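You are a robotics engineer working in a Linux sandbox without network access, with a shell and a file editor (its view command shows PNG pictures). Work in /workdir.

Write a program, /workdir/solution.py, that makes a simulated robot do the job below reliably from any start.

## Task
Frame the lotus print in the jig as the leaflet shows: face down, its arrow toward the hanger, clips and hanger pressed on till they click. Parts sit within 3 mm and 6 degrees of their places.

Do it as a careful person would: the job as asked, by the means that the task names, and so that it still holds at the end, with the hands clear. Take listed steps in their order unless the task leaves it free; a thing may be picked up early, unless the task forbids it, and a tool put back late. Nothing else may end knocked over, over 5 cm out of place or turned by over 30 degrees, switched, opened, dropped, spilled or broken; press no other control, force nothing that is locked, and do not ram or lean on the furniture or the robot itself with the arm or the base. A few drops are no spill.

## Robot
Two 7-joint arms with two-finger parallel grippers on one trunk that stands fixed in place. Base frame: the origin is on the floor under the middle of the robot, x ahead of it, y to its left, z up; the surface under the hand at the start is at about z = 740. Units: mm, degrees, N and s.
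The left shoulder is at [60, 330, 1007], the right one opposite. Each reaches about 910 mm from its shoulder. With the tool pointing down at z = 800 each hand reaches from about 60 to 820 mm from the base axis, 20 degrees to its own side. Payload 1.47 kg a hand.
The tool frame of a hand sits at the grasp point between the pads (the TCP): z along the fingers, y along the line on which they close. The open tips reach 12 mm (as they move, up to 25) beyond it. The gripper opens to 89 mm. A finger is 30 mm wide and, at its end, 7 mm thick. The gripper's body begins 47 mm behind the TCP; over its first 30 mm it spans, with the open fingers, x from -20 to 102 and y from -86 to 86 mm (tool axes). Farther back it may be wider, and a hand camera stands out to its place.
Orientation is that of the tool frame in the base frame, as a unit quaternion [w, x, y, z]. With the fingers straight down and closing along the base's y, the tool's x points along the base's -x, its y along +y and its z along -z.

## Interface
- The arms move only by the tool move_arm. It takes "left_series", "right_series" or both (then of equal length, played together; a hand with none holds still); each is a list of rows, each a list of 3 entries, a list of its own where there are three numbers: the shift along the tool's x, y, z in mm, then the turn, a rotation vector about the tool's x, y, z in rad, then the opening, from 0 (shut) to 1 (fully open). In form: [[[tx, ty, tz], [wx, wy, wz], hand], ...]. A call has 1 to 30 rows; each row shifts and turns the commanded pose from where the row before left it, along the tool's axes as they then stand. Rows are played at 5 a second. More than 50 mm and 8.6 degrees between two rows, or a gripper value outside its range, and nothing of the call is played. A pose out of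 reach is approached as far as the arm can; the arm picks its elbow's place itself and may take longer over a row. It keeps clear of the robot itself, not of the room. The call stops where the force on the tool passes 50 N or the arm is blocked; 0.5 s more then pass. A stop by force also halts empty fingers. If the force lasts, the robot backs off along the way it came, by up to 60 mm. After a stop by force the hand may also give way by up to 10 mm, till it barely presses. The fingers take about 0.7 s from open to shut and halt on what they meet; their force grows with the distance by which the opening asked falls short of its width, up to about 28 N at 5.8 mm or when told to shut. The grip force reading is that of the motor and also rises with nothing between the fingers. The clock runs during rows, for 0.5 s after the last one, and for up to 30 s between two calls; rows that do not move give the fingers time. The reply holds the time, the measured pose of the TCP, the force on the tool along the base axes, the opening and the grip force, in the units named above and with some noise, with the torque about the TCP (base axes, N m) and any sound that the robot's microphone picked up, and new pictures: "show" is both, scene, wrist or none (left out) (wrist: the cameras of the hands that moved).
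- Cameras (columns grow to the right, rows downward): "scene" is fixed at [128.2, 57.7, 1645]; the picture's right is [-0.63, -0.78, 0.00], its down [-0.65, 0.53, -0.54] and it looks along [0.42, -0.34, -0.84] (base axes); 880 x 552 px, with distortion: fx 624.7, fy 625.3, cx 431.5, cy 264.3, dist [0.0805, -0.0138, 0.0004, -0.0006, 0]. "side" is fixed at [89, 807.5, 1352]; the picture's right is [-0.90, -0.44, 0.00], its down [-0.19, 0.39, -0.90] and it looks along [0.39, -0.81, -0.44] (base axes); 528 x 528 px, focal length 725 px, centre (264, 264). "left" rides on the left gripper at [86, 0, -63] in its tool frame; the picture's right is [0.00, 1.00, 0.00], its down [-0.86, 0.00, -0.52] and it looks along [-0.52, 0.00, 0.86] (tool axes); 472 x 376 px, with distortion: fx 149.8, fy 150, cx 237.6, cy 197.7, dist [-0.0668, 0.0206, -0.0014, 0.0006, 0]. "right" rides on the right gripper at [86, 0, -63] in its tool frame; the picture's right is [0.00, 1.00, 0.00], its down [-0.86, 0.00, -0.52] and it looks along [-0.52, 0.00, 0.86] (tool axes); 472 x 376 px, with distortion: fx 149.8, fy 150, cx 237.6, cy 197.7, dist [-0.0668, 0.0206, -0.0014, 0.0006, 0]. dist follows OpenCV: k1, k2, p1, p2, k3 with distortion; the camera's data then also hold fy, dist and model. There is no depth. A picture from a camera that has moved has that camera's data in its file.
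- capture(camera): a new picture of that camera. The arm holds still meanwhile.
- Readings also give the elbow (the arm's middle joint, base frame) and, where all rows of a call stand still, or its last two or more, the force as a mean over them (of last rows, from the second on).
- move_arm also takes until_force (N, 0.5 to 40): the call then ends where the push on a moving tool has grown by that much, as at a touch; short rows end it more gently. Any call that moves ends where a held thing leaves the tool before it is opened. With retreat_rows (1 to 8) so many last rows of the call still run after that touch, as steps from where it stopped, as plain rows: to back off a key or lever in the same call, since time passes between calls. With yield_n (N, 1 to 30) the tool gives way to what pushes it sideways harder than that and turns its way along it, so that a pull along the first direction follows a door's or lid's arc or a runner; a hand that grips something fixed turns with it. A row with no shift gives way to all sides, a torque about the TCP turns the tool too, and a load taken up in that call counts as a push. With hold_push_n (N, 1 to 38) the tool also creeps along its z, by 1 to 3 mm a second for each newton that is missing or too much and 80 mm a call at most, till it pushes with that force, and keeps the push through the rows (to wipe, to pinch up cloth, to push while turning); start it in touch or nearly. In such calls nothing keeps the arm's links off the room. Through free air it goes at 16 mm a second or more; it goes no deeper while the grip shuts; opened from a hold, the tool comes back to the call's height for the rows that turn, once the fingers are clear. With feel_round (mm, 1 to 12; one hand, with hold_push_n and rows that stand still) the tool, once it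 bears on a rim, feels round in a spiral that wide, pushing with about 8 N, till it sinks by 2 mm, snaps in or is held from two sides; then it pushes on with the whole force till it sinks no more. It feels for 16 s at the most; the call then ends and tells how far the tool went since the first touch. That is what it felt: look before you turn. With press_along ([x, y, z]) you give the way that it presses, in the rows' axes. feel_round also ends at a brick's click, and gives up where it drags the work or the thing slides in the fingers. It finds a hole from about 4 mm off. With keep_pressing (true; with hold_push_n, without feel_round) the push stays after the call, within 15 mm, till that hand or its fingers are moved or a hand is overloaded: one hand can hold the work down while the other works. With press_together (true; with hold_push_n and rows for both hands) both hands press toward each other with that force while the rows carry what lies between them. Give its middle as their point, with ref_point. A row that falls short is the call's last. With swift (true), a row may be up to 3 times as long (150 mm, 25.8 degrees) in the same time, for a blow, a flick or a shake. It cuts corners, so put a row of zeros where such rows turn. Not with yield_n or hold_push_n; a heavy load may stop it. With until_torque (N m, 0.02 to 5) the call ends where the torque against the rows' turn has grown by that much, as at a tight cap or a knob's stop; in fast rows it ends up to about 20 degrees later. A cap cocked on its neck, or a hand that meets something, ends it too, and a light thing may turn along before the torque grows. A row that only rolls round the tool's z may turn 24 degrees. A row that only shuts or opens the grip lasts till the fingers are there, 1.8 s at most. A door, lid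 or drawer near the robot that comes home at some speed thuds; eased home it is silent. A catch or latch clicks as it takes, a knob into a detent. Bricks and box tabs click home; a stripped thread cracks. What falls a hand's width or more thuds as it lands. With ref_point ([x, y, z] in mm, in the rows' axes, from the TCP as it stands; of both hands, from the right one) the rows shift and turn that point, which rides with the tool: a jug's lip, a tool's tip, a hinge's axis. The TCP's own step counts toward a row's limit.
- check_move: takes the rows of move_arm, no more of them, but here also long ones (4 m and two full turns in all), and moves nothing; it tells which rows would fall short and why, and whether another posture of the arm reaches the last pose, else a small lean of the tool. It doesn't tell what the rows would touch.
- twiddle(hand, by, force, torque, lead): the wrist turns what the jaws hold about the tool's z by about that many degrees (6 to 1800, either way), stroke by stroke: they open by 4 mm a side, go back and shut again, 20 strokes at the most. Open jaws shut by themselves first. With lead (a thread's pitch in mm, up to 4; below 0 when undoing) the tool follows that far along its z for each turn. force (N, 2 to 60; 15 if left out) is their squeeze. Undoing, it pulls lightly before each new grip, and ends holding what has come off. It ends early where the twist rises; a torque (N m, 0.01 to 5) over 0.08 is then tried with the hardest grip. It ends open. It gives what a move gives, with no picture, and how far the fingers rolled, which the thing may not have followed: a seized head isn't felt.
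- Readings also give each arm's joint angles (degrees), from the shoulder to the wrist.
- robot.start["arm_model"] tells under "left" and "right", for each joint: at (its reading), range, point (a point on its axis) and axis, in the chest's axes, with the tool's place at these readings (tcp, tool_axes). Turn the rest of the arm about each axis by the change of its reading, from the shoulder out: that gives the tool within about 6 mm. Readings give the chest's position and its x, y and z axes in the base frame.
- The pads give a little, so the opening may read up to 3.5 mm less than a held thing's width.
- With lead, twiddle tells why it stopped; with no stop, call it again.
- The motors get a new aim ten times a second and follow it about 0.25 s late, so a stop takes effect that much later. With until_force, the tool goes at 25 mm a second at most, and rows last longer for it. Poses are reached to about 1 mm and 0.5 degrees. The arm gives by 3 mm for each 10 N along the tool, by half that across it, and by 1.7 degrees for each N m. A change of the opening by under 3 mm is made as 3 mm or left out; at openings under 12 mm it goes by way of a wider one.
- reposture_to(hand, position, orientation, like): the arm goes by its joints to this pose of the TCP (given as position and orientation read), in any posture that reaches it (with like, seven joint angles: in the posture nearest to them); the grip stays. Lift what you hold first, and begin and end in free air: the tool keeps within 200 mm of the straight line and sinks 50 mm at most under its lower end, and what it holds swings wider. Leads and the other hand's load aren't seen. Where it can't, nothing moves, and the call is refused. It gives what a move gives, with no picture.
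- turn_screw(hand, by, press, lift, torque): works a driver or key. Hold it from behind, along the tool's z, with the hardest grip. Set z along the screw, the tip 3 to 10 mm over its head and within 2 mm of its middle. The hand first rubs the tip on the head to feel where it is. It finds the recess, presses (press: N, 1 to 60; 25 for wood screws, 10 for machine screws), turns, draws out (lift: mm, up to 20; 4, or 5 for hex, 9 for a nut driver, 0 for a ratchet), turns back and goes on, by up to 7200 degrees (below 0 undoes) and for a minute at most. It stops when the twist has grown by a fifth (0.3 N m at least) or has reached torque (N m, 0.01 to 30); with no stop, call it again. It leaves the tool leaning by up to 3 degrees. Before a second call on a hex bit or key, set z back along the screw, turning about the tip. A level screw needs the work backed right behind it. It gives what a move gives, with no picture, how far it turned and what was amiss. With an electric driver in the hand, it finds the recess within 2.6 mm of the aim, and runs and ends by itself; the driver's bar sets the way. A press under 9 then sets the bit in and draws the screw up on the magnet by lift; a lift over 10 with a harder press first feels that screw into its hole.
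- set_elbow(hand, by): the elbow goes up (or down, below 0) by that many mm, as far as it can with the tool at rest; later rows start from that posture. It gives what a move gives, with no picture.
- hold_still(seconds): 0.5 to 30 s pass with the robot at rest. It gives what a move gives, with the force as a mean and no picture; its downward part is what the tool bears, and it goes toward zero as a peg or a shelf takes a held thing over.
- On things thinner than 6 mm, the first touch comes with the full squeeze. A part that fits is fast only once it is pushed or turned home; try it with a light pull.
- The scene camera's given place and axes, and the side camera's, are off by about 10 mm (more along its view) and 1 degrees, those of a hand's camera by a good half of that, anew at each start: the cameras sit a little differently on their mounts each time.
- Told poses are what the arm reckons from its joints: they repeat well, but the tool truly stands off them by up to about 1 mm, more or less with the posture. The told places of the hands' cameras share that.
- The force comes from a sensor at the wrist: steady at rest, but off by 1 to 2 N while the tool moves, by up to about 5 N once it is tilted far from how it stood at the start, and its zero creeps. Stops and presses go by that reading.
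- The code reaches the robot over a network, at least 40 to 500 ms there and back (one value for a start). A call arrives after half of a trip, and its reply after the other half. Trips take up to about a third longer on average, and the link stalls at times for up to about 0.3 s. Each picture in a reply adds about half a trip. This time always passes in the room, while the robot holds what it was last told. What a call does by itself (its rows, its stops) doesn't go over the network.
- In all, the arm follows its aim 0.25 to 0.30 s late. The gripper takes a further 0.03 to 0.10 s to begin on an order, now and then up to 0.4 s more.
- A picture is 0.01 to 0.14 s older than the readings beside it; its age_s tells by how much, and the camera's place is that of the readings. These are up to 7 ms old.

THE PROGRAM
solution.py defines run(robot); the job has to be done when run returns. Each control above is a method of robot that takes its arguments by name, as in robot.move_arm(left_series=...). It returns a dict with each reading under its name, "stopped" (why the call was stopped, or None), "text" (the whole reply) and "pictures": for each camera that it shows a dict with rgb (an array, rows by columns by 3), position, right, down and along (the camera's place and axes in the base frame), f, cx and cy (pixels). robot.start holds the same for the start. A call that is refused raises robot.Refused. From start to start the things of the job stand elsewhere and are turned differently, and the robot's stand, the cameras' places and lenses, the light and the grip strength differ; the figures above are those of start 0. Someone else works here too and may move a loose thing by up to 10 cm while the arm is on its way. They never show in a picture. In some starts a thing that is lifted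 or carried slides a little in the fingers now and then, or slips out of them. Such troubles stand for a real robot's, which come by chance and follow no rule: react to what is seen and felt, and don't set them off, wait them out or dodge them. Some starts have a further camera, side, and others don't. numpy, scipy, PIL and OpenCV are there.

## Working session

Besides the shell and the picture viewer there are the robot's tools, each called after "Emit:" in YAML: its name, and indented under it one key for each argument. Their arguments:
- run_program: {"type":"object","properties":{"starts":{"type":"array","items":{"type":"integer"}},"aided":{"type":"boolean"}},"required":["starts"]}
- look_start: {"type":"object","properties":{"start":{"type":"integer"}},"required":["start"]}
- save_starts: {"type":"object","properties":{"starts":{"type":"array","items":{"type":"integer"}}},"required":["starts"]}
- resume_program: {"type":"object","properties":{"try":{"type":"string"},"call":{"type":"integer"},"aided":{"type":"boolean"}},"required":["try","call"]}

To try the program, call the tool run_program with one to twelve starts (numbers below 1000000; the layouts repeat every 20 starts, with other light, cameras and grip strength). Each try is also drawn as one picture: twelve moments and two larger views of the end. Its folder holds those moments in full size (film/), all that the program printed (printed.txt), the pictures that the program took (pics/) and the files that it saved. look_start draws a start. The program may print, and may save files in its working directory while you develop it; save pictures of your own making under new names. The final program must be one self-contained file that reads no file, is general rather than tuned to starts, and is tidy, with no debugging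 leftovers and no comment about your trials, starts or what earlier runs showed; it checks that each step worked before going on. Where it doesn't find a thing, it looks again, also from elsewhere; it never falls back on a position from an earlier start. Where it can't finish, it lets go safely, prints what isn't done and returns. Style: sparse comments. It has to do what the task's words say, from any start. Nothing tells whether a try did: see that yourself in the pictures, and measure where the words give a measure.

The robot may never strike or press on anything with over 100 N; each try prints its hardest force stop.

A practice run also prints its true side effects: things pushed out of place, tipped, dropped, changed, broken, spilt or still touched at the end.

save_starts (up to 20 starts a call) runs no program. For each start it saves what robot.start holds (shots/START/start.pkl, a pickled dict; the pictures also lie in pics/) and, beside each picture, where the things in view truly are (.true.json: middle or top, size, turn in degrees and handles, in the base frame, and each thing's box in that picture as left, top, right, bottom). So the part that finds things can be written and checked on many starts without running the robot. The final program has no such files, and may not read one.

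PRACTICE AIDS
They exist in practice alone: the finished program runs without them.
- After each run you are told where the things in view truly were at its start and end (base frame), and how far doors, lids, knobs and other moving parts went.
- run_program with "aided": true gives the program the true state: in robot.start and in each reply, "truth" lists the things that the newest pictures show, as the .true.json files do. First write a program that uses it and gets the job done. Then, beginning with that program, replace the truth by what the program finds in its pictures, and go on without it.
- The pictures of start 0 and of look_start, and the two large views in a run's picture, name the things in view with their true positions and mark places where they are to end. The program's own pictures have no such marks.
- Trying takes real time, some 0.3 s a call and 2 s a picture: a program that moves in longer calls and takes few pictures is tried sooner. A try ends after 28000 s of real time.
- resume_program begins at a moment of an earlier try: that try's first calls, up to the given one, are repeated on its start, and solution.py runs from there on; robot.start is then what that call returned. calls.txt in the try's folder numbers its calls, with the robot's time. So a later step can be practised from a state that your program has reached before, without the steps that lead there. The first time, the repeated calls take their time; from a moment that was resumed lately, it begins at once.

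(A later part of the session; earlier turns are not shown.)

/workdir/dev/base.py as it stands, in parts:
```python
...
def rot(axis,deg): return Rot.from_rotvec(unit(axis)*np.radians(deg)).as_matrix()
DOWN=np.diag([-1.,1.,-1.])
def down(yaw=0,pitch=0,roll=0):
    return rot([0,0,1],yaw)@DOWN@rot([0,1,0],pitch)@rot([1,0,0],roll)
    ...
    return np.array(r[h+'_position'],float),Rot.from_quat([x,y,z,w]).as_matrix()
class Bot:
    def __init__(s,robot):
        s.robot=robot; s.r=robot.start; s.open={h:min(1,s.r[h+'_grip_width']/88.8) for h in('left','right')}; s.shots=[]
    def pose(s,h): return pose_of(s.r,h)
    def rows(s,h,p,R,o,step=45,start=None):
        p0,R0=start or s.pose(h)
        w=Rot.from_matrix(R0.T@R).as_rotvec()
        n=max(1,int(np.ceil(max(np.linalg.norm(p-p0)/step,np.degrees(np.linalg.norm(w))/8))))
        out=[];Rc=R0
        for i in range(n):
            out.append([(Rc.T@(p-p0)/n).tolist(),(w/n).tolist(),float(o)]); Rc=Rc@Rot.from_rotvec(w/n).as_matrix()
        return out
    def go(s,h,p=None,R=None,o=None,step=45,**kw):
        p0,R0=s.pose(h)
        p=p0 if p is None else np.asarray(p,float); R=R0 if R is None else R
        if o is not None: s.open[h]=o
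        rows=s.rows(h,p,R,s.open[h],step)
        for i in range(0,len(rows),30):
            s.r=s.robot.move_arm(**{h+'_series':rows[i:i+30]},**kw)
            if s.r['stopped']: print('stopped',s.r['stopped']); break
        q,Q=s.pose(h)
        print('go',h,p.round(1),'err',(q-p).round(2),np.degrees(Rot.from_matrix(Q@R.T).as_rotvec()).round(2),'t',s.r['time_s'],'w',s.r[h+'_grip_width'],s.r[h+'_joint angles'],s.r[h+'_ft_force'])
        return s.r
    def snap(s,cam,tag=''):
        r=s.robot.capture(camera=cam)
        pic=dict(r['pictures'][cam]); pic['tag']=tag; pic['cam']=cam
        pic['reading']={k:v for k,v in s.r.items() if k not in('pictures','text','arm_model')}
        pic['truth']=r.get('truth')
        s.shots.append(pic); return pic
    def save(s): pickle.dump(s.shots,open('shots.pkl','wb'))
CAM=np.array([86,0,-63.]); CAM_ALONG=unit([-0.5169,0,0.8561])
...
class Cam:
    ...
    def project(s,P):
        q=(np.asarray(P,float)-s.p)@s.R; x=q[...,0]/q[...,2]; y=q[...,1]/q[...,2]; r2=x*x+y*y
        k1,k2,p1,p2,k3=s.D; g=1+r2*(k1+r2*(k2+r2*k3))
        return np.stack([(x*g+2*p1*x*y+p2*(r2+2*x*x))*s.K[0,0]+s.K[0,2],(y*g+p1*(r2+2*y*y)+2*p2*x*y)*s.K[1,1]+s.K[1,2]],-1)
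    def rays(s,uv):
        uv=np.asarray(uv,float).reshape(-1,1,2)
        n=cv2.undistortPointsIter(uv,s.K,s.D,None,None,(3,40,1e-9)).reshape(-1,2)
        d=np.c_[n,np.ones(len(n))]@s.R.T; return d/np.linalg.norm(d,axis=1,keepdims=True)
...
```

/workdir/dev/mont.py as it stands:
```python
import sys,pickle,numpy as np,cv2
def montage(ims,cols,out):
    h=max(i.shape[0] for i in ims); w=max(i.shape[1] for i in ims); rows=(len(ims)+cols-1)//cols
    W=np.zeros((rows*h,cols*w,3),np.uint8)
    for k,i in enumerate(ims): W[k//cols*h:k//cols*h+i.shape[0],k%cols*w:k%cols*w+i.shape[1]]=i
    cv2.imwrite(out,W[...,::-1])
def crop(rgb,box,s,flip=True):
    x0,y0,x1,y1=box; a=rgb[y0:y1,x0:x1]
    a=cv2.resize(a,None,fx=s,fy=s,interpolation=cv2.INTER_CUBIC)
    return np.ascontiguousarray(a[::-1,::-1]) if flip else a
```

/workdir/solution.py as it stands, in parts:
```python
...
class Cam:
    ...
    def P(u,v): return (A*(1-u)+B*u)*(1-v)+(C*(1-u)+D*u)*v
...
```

View /workdir/v/a.png

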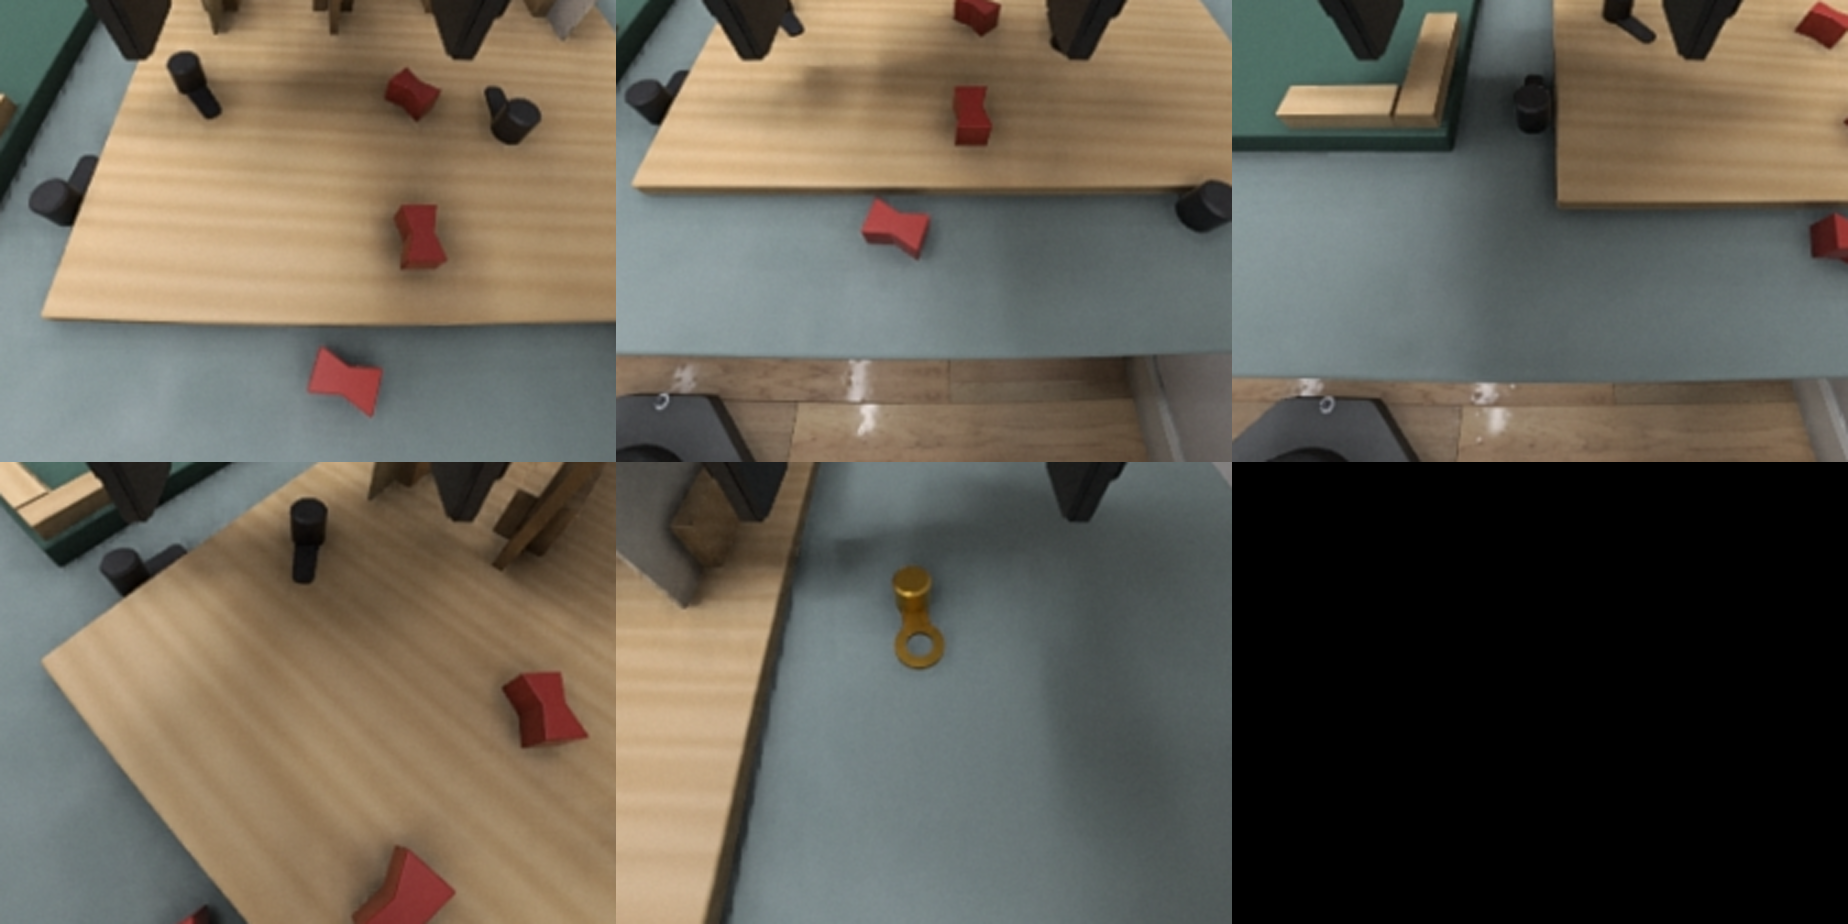

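View /workdir/v/b.png

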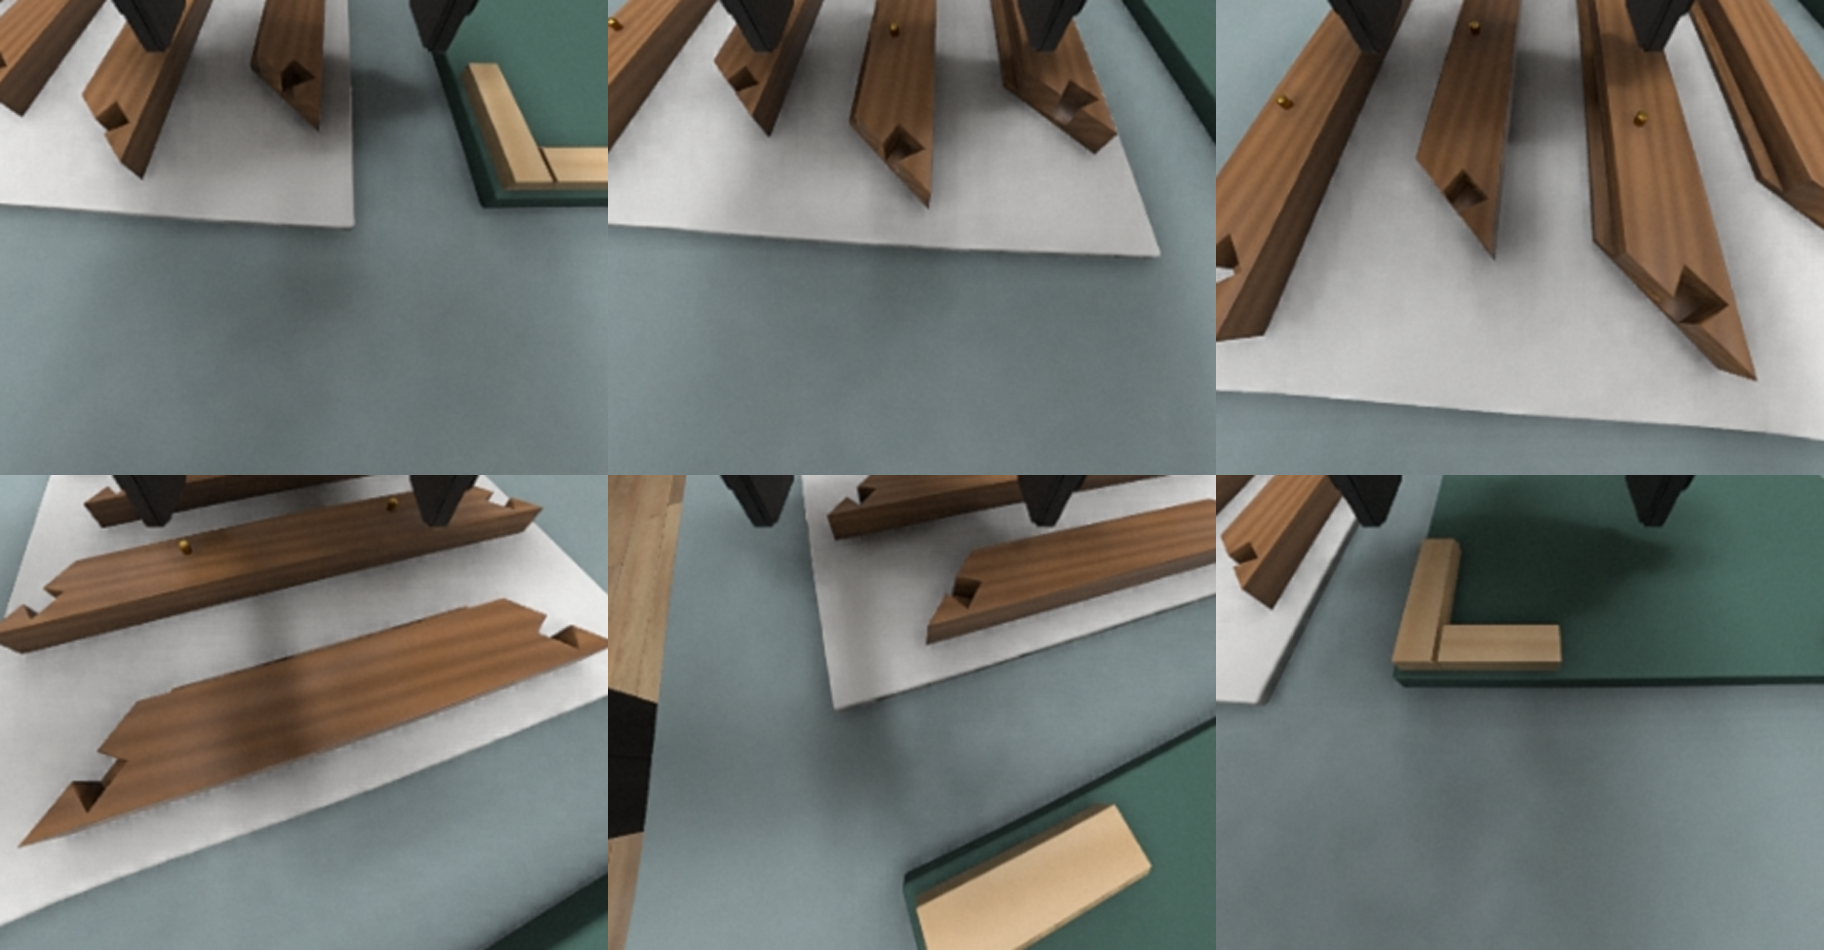

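```bash
cd /workdir
cat > dev/ba.py <<'EOF'
import sys; sys.path.insert(0,'/workdir/dev')
from base import *
from scipy.optimize import least_squares
def corrected(pic,x):
    c=Cam(pic); c.p=c.p+c.R@x[:3]; c.R=c.R@Rot.from_rotvec(np.radians(x[3:6])).as_matrix(); return c
def sift_calib(P,verbose=True):
    sift=cv2.SIFT_create(contrastThreshold=0.015)
    F=[]
    for p in P:
        g=cv2.resize(cv2.cvtColor(p['rgb'],cv2.COLOR_RGB2GRAY),None,fx=2,fy=2,interpolation=cv2.INTER_CUBIC)
        m=np.full(g.shape,255,np.uint8); m[680:]=0
        k,d=sift.detectAndCompute(g,m); uv=(np.array([q.pt for q in k])+0.5)/2-0.5-0.125
        c=Cam(p); F.append((c.rays(uv)@c.R,d,c))
    bf=cv2.BFMatcher(); M=[]
    for i in range(len(P)):
        for j in range(i+1,len(P)):
            if np.linalg.norm(F[i][2].p-F[j][2].p)<20: continue
            for a,b in bf.knnMatch(F[i][1],F[j][1],k=2):
                if a.distance<0.7*b.distance and np.linalg.norm(F[i][0][a.queryIdx]-F[j][0][a.trainIdx])>0.02: M.append((i,j,*F[i][0][a.queryIdx],*F[j][0][a.trainIdx]))
    M=np.array(M); I=M[:,0].astype(int);J=M[:,1].astype(int)
    def res(x):
        C=[corrected(p,x) for p in P]; Rs=np.array([c.R for c in C]); ps=np.array([c.p for c in C])
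        a=np.einsum('nij,nj->ni',Rs[I],M[:,2:5]); b=np.einsum('nij,nj->ni',Rs[J],M[:,5:8]); t=ps[J]-ps[I]
        n1=np.cross(t,a);n2=np.cross(t,b)
        return 150*(n1*b).sum(1)/np.sqrt((n1**2).sum(1)+(n2**2).sum(1))
    x=np.zeros(6)
    for s in (3,1,0.3):
        o=least_squares(res,x,loss='cauchy',f_scale=s); x=o.x
    r=res(x)
    if verbose: print(len(M),x.round(2),np.median(abs(r)),(abs(r)<1).mean(), np.sqrt(np.diag(np.linalg.inv(o.jac.T@o.jac)))*0.3)
    return x
if __name__=='__main__':
    S=pickle.load(open(sys.argv[1],'rb')); P=[s for s in S if s['cam']=='right' and s['tag']!='touch']
    sift_calib(P); sift_calib(P[::2]); sift_calib(P[1::2]); sift_calib(P[11:])
EOF
time python3 dev/ba.py runs/003_start1/shots.pkl
```

```text
23417 [-25.63  -7.47   4.34  -0.39  -0.14  -0.17] 0.750769111473114 0.510056796344536 [0.37162434 0.23945273 0.09695639 0.0087759  0.00731524 0.00291173]
5871 [-0.92 -7.11  4.25 -0.46 -0.13 -0.16] 1.6237899768997976 0.484585249531596 [0.28475757 0.3191956  0.14201064 0.01807206 0.013488   0.00586033]
4503 [-45.07  -5.47   5.57  -0.34  -0.12  -0.19] 2.2318893395609107 0.46724405951587833 [0.77129071 1.86009469 1.37440317 0.01964295 0.01508659 0.00556578]
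1310 [   11.44 -1629.62  2658.87   -23.63    -5.07     3.15] 16.185082088769477 0.08244274809160305 [ 0.25252836 13.99503664 23.23757061  0.07364877  0.09389003  0.08075216]
real	0m12.353s
user	0m19.740s
sys	0m0.711s
```

```bash
cd /workdir; sed -i "s/^        print('go',h.*/        if s.verbose: print('go',h,p.round(1),'err',(q-p).round(2),'t',s.r['time_s'],'w',s.r[h+'_grip_width'],s.r[h+'_joint angles'],s.r[h+'_ft_force'])/; s/^class Bot:/class Bot:\n    verbose=False/" dev/base.py; cat > dev/e1.py <<'EOF'
def run(robot):
    b=Bot(robot)
    T={t['name']:np.array(t['centre']) for t in robot.start['truth']}
    b.go('left',[400,400,1000],down(0))
    J=T['green framing jig']
    def at(x,y,z,yaw,pitch=0,tag=''):
        R=down(yaw,pitch); b.go('right',np.array([x,y,z])-R@CAM,R); b.snap('right',tag)
    b.go('right',[J[0],J[1],1000],down(30))
    for yaw,pitch,z,dx,dy in ((20,15,1000,-40,0),(90,15,1000,0,-40),(135,0,980,60,-60),(180,15,980,40,0),(270,15,980,0,40),(270,30,940,0,0),(225,10,950,80,70),(180,10,930,110,40),(135,10,950,90,-50),(90,10,960,0,-70),(45,10,950,-110,-60),(10,0,900,-150,40)):
        at(J[0]+dx,J[1]+dy,z,yaw,pitch,'jig')
    at(J[0]-100,J[1]+60,1000,30,10,'x')
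    for o in (1,0.8,0.6,0.45,0.3,0.15,0.05,0):
        b.go('right',[J[0]-60,J[1]+200,900],down(20),o=o); b.r=robot.hold_still(seconds=0.5); b.snap('right','fing')
    b.go('right',o=1)
    for x,y,z,yaw,pitch in ((400,-80,880,20,5),(420,-40,860,45,5),(480,-140,870,90,5),(560,-120,870,120,5),(600,-80,880,180,10),(500,10,880,270,5),(430,0,870,300,5)):
        at(x,y,z,yaw,pitch,'bars')
    at(450,-250,1020,250,10,'x')
    for x,y,z,yaw,pitch in ((540,-400,1000,270,0),(700,-520,1010,180,5),(560,-720,1010,90,5),(400,-560,1010,10,5),(330,-560,900,10,0),(360,-640,880,50,0),(380,-700,860,90,0)):
        at(x,y,z,yaw,pitch,'rack')
    b.go('right',[380,-600,960],down(90))
    b.go('right',[400,-200,980],down(90))
    Rl=rot([0,0,1],-90)@down(0,-59)
    b.go('left',[400,100,1000],down(-90))
    b.go('left',[400,0,1010],Rl)
    for o in (1,0.5,0.2,0):
        b.go('right',o=o); b.r=robot.hold_still(seconds=0.5); b.snap('left','side')
    b.go('right',R=down(180))
    for o in (1,0.5,0.2,0):
        b.go('right',o=o); b.r=robot.hold_still(seconds=0.5); b.snap('left','side')
    b.save()
EOF
cat dev/base.py dev/e1.py > solution.py
```

```text
(no output)
```

Emit:
run_program:
  starts: [1]
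  aided: true

```text
start 1: the program ran to its end; ended at 127 s after 112 calls; force stops 0; side effects: none; picture: runs/004_start1/film.png
truly, at the start (base frame, mm): green framing jig middle [508.0, -290.0, 750.0], turned -90.0 degrees; long frame bar middle [506.0, 93.0, 756.0], turned -3.0 degrees; pinned short frame bar middle [502.0, 27.0, 756.0], turned -3.0 degrees; long frame bar middle [498.0, -39.0, 756.0], turned -3.0 degrees; plain short frame bar middle [495.0, -105.0, 754.0], turned -3.0 degrees; clear pane middle [568.0, -597.0, 812.0], turned 90.0 degrees; cream window mount middle [568.0, -477.0, 811.0], turned 90.0 degrees; lotus print middle [568.0, -657.0, 811.0], turned 90.0 degrees; brown backing board middle [568.0, -535.0, 811.0], turned 174.0 degrees; red dovetail key middle [434.0, -566.0, 754.0], turned 43.0 degrees; red dovetail key middle [527.0, -619.0, 754.0], turned -1.0 degrees; red dovetail key middle [373.0, -559.0, 754.0], turned 0.0 degrees; red dovetail key middle [334.0, -534.0, 746.0], turned -109.0 degrees; black frame clip middle [396.0, -431.0, 747.0], turned -90.0 degrees; black frame clip middle [438.0, -475.0, 755.0], turned 126.0 degrees; black frame clip middle [342.0, -647.0, 747.0], turned -172.0 degrees
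truly, at the end (base frame, mm): green framing jig middle [508.0, -290.0, 750.0], turned -90.0 degrees; long frame bar middle [506.0, 93.0, 756.0], turned -3.0 degrees; pinned short frame bar middle [502.0, 27.0, 756.0], turned -3.0 degrees; long frame bar middle [498.0, -39.0, 756.0], turned -3.0 degrees; plain short frame bar middle [495.0, -105.0, 754.0], turned -3.0 degrees; clear pane middle [568.0, -597.0, 812.0], turned 90.0 degrees; cream window mount middle [568.0, -477.0, 811.0], turned 90.0 degrees; lotus print middle [568.0, -657.0, 811.0], turned 90.0 degrees; brown backing board middle [568.0, -535.0, 811.0], turned 174.0 degrees; red dovetail key middle [434.0, -566.0, 754.0], turned 43.0 degrees; red dovetail key middle [527.0, -619.0, 754.0], turned -1.0 degrees; red dovetail key middle [373.0, -559.0, 754.0], turned 0.0 degrees; red dovetail key middle [334.0, -534.0, 746.0], turned -109.0 degrees; black frame clip middle [396.0, -431.0, 747.0], turned -90.0 degrees; black frame clip middle [438.0, -475.0, 755.0], turned 126.0 degrees; black frame clip middle [342.0, -647.0, 747.0], turned -172.0 degrees
```

```bash
cd /workdir; cat runs/004_start1/printed.txt | head; python3 -c "
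import sys; sys.path.insert(0,'dev')
from mont import *
S=pickle.load(open('runs/004_start1/shots.pkl','rb'))
L=[s for s in S if s['tag'] in('jig','rack')]
montage([crop(s['rgb'],(0,0,472,376),0.8) for s in L],5,'v/a.png')
L=[s for s in S if s['tag'] in('side','fing')]
montage([crop(s['rgb'],(0,100,472,376),1) for s in L],4,'v/b.png')
"; python3 - <<'EOF'
import sys; sys.path.insert(0,'/workdir/dev')
from ba import *
S=pickle.load(open('/workdir/runs/004_start1/shots.pkl','rb')); P=[s for s in S if s['cam']=='right' and s['tag'] in('jig','rack','bars','x')]
sift_calib(P); sift_calib(P[::2]); sift_calib(P[1::2])
EOF
```

```text
15715 [-3.28 -6.49  2.63 -0.24 -0.13 -0.07] 19.435295940865835 0.24473433025771557 [0.0787632  0.10146547 0.25729729 0.01582098 0.01310239 0.02143154]
4269 [-2.65 -5.65  1.29 -0.2  -0.26  0.01] 16.85459083716471 0.2576715858514875 [0.11629783 0.35374226 0.92681272 0.02556943 0.02024089 0.03862848]
3275 [-4.46 -7.19  4.07 -0.32  0.01  0.02] 23.81784994760066 0.20580152671755725 [0.1545703  0.25699746 0.77037552 0.03883224 0.02460933 0.05528503]
```

View /workdir/v/a.png

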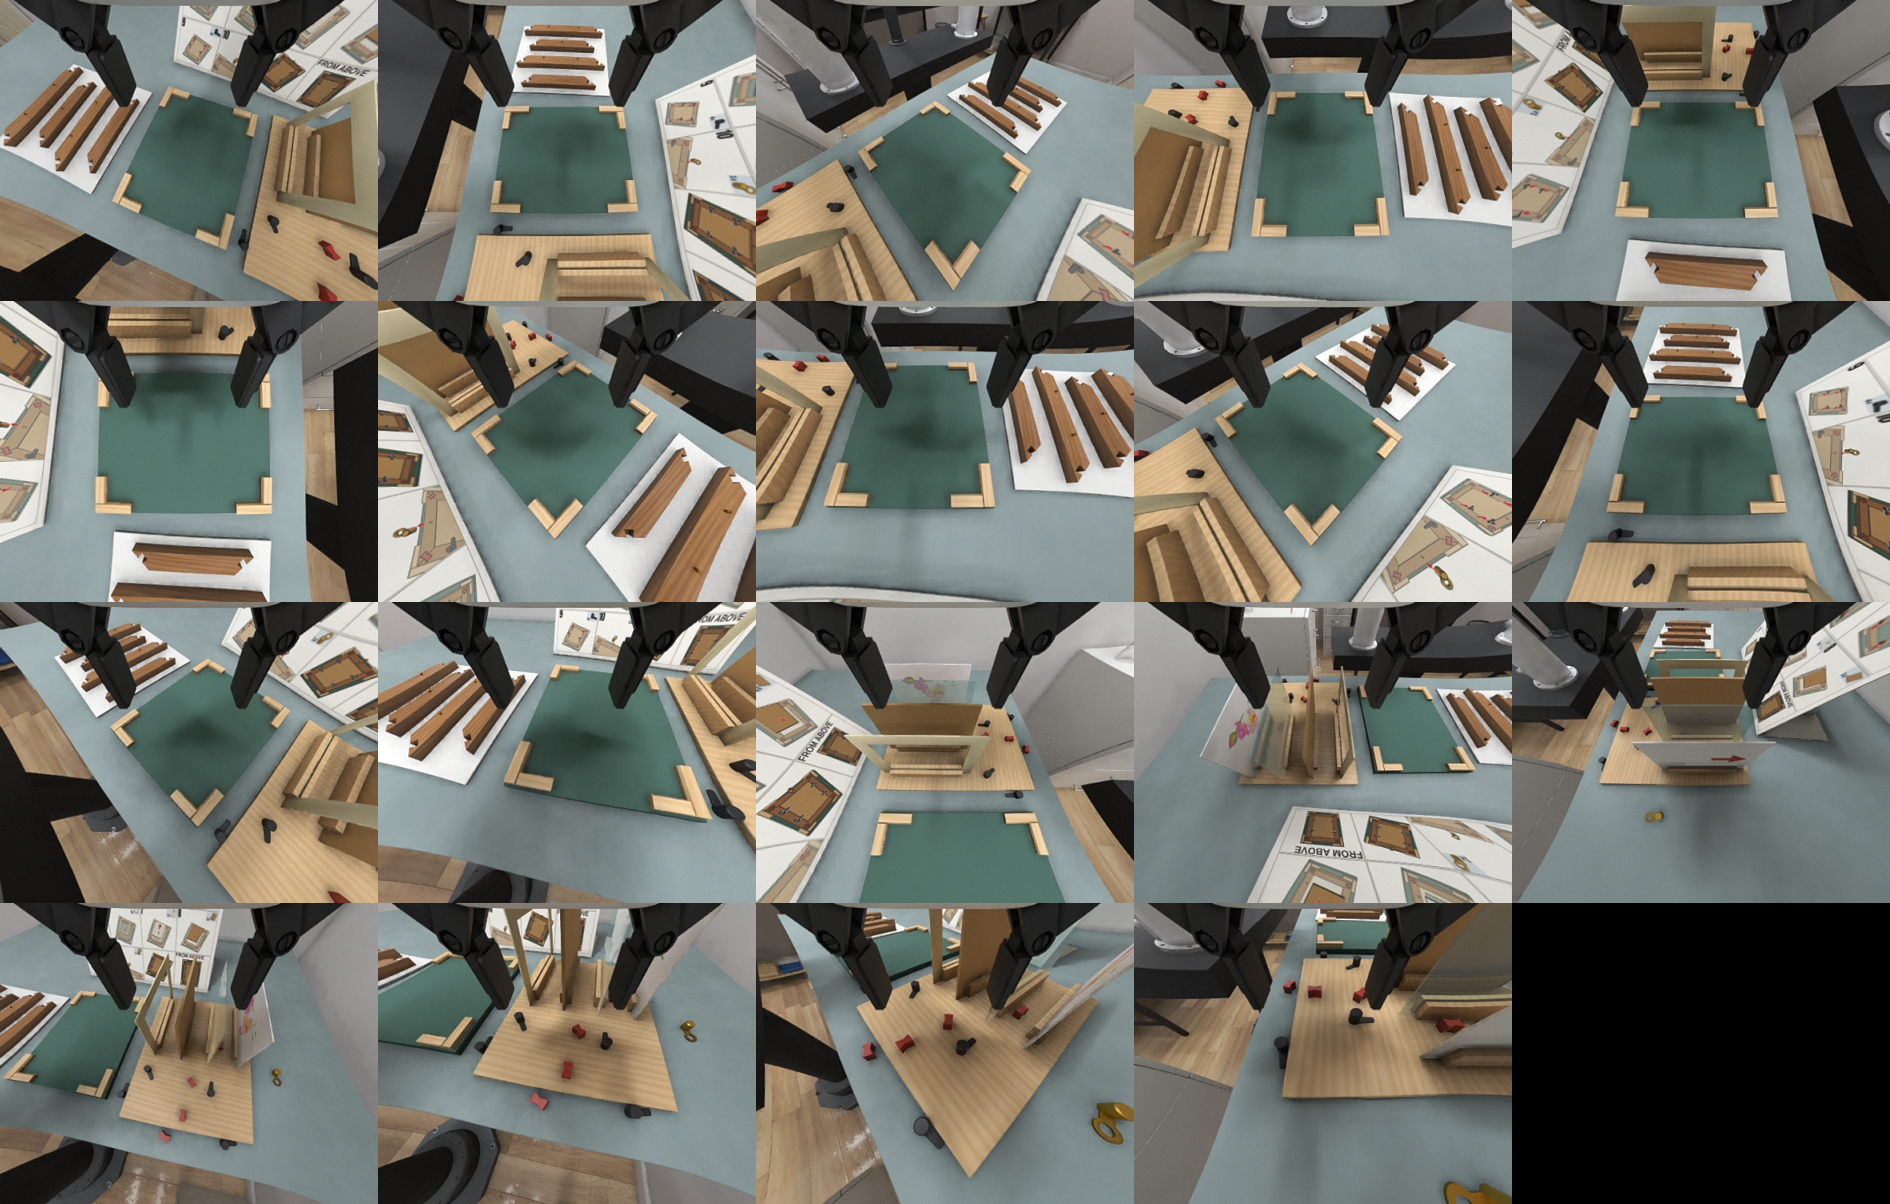

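View /workdir/v/b.png

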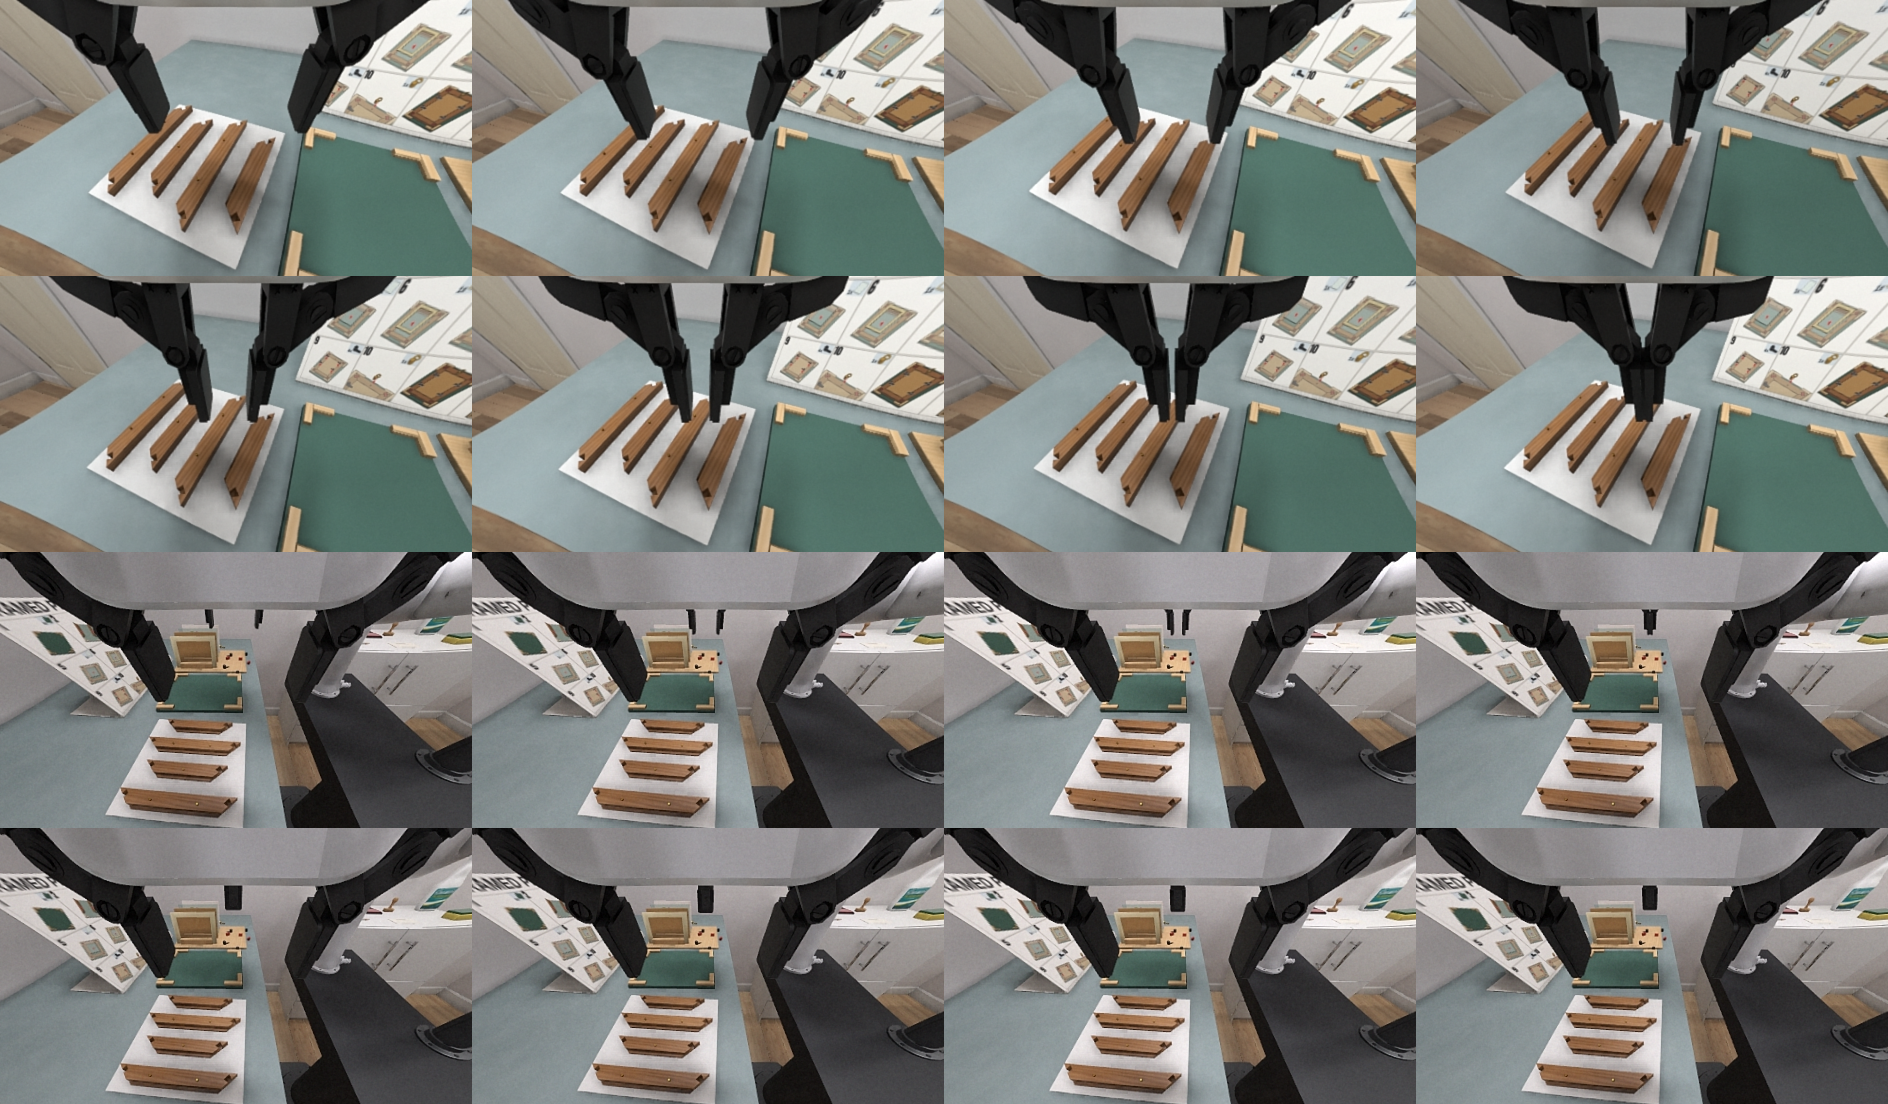

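```bash
cd /workdir; cat >> dev/mont.py <<'EOF'
def ortho(c,x0,x1,y0,y1,z,s,grid=10):
    xs=np.arange(x1,x0,-1/s); ys=np.arange(y1,y0,-1/s)
    P=np.stack(np.broadcast_arrays(xs[:,None],ys[None],np.array(z,float)),-1); uv=c.project(P).astype(np.float32)
    im=cv2.remap(c.rgb,uv[...,0],uv[...,1],cv2.INTER_CUBIC)
    if grid:
        for x in np.arange(np.ceil(x0/grid)*grid,x1,grid):
            for y in np.arange(np.ceil(y0/grid)*grid,y1,grid):
                cv2.circle(im,(int(round((y1-y)*s)),int(round((x1-x)*s))),1,(255,255,0),-1)
            cv2.putText(im,'%d'%x,(0,int((x1-x)*s)+4),0,0.35,(255,0,255),1)
        for y in np.arange(np.ceil(y0/grid/2)*grid*2,y1,grid*2): cv2.putText(im,'%d'%y,(int((y1-y)*s)-12,10),0,0.35,(255,0,255),1)
    return im
EOF
python3 - <<'EOF'
import sys; sys.path.insert(0,'/workdir/dev')
from ba import *; from mont import *
S=pickle.load(open('/workdir/runs/004_start1/shots.pkl','rb'))
x=np.array([-3.28,-6.49,2.63,-0.24,-0.13,-0.07])
J=[corrected(s,x) for s in S if s['tag']=='jig']
B=[corrected(s,x) for s in S if s['tag']=='bars']
montage([ortho(J[11],360,450,-260,-170,760,6),ortho(J[7],570,660,-260,-170,760,6),ortho(J[8],570,660,-410,-320,760,6),ortho(B[0],375,465,-135,-45,762,6),ortho(B[1],375,465,-70,20,762,6),ortho(B[6],375,465,-70,20,762,6)],3,'/workdir/v/a.png')
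EOF
```

```text
(no output)
```

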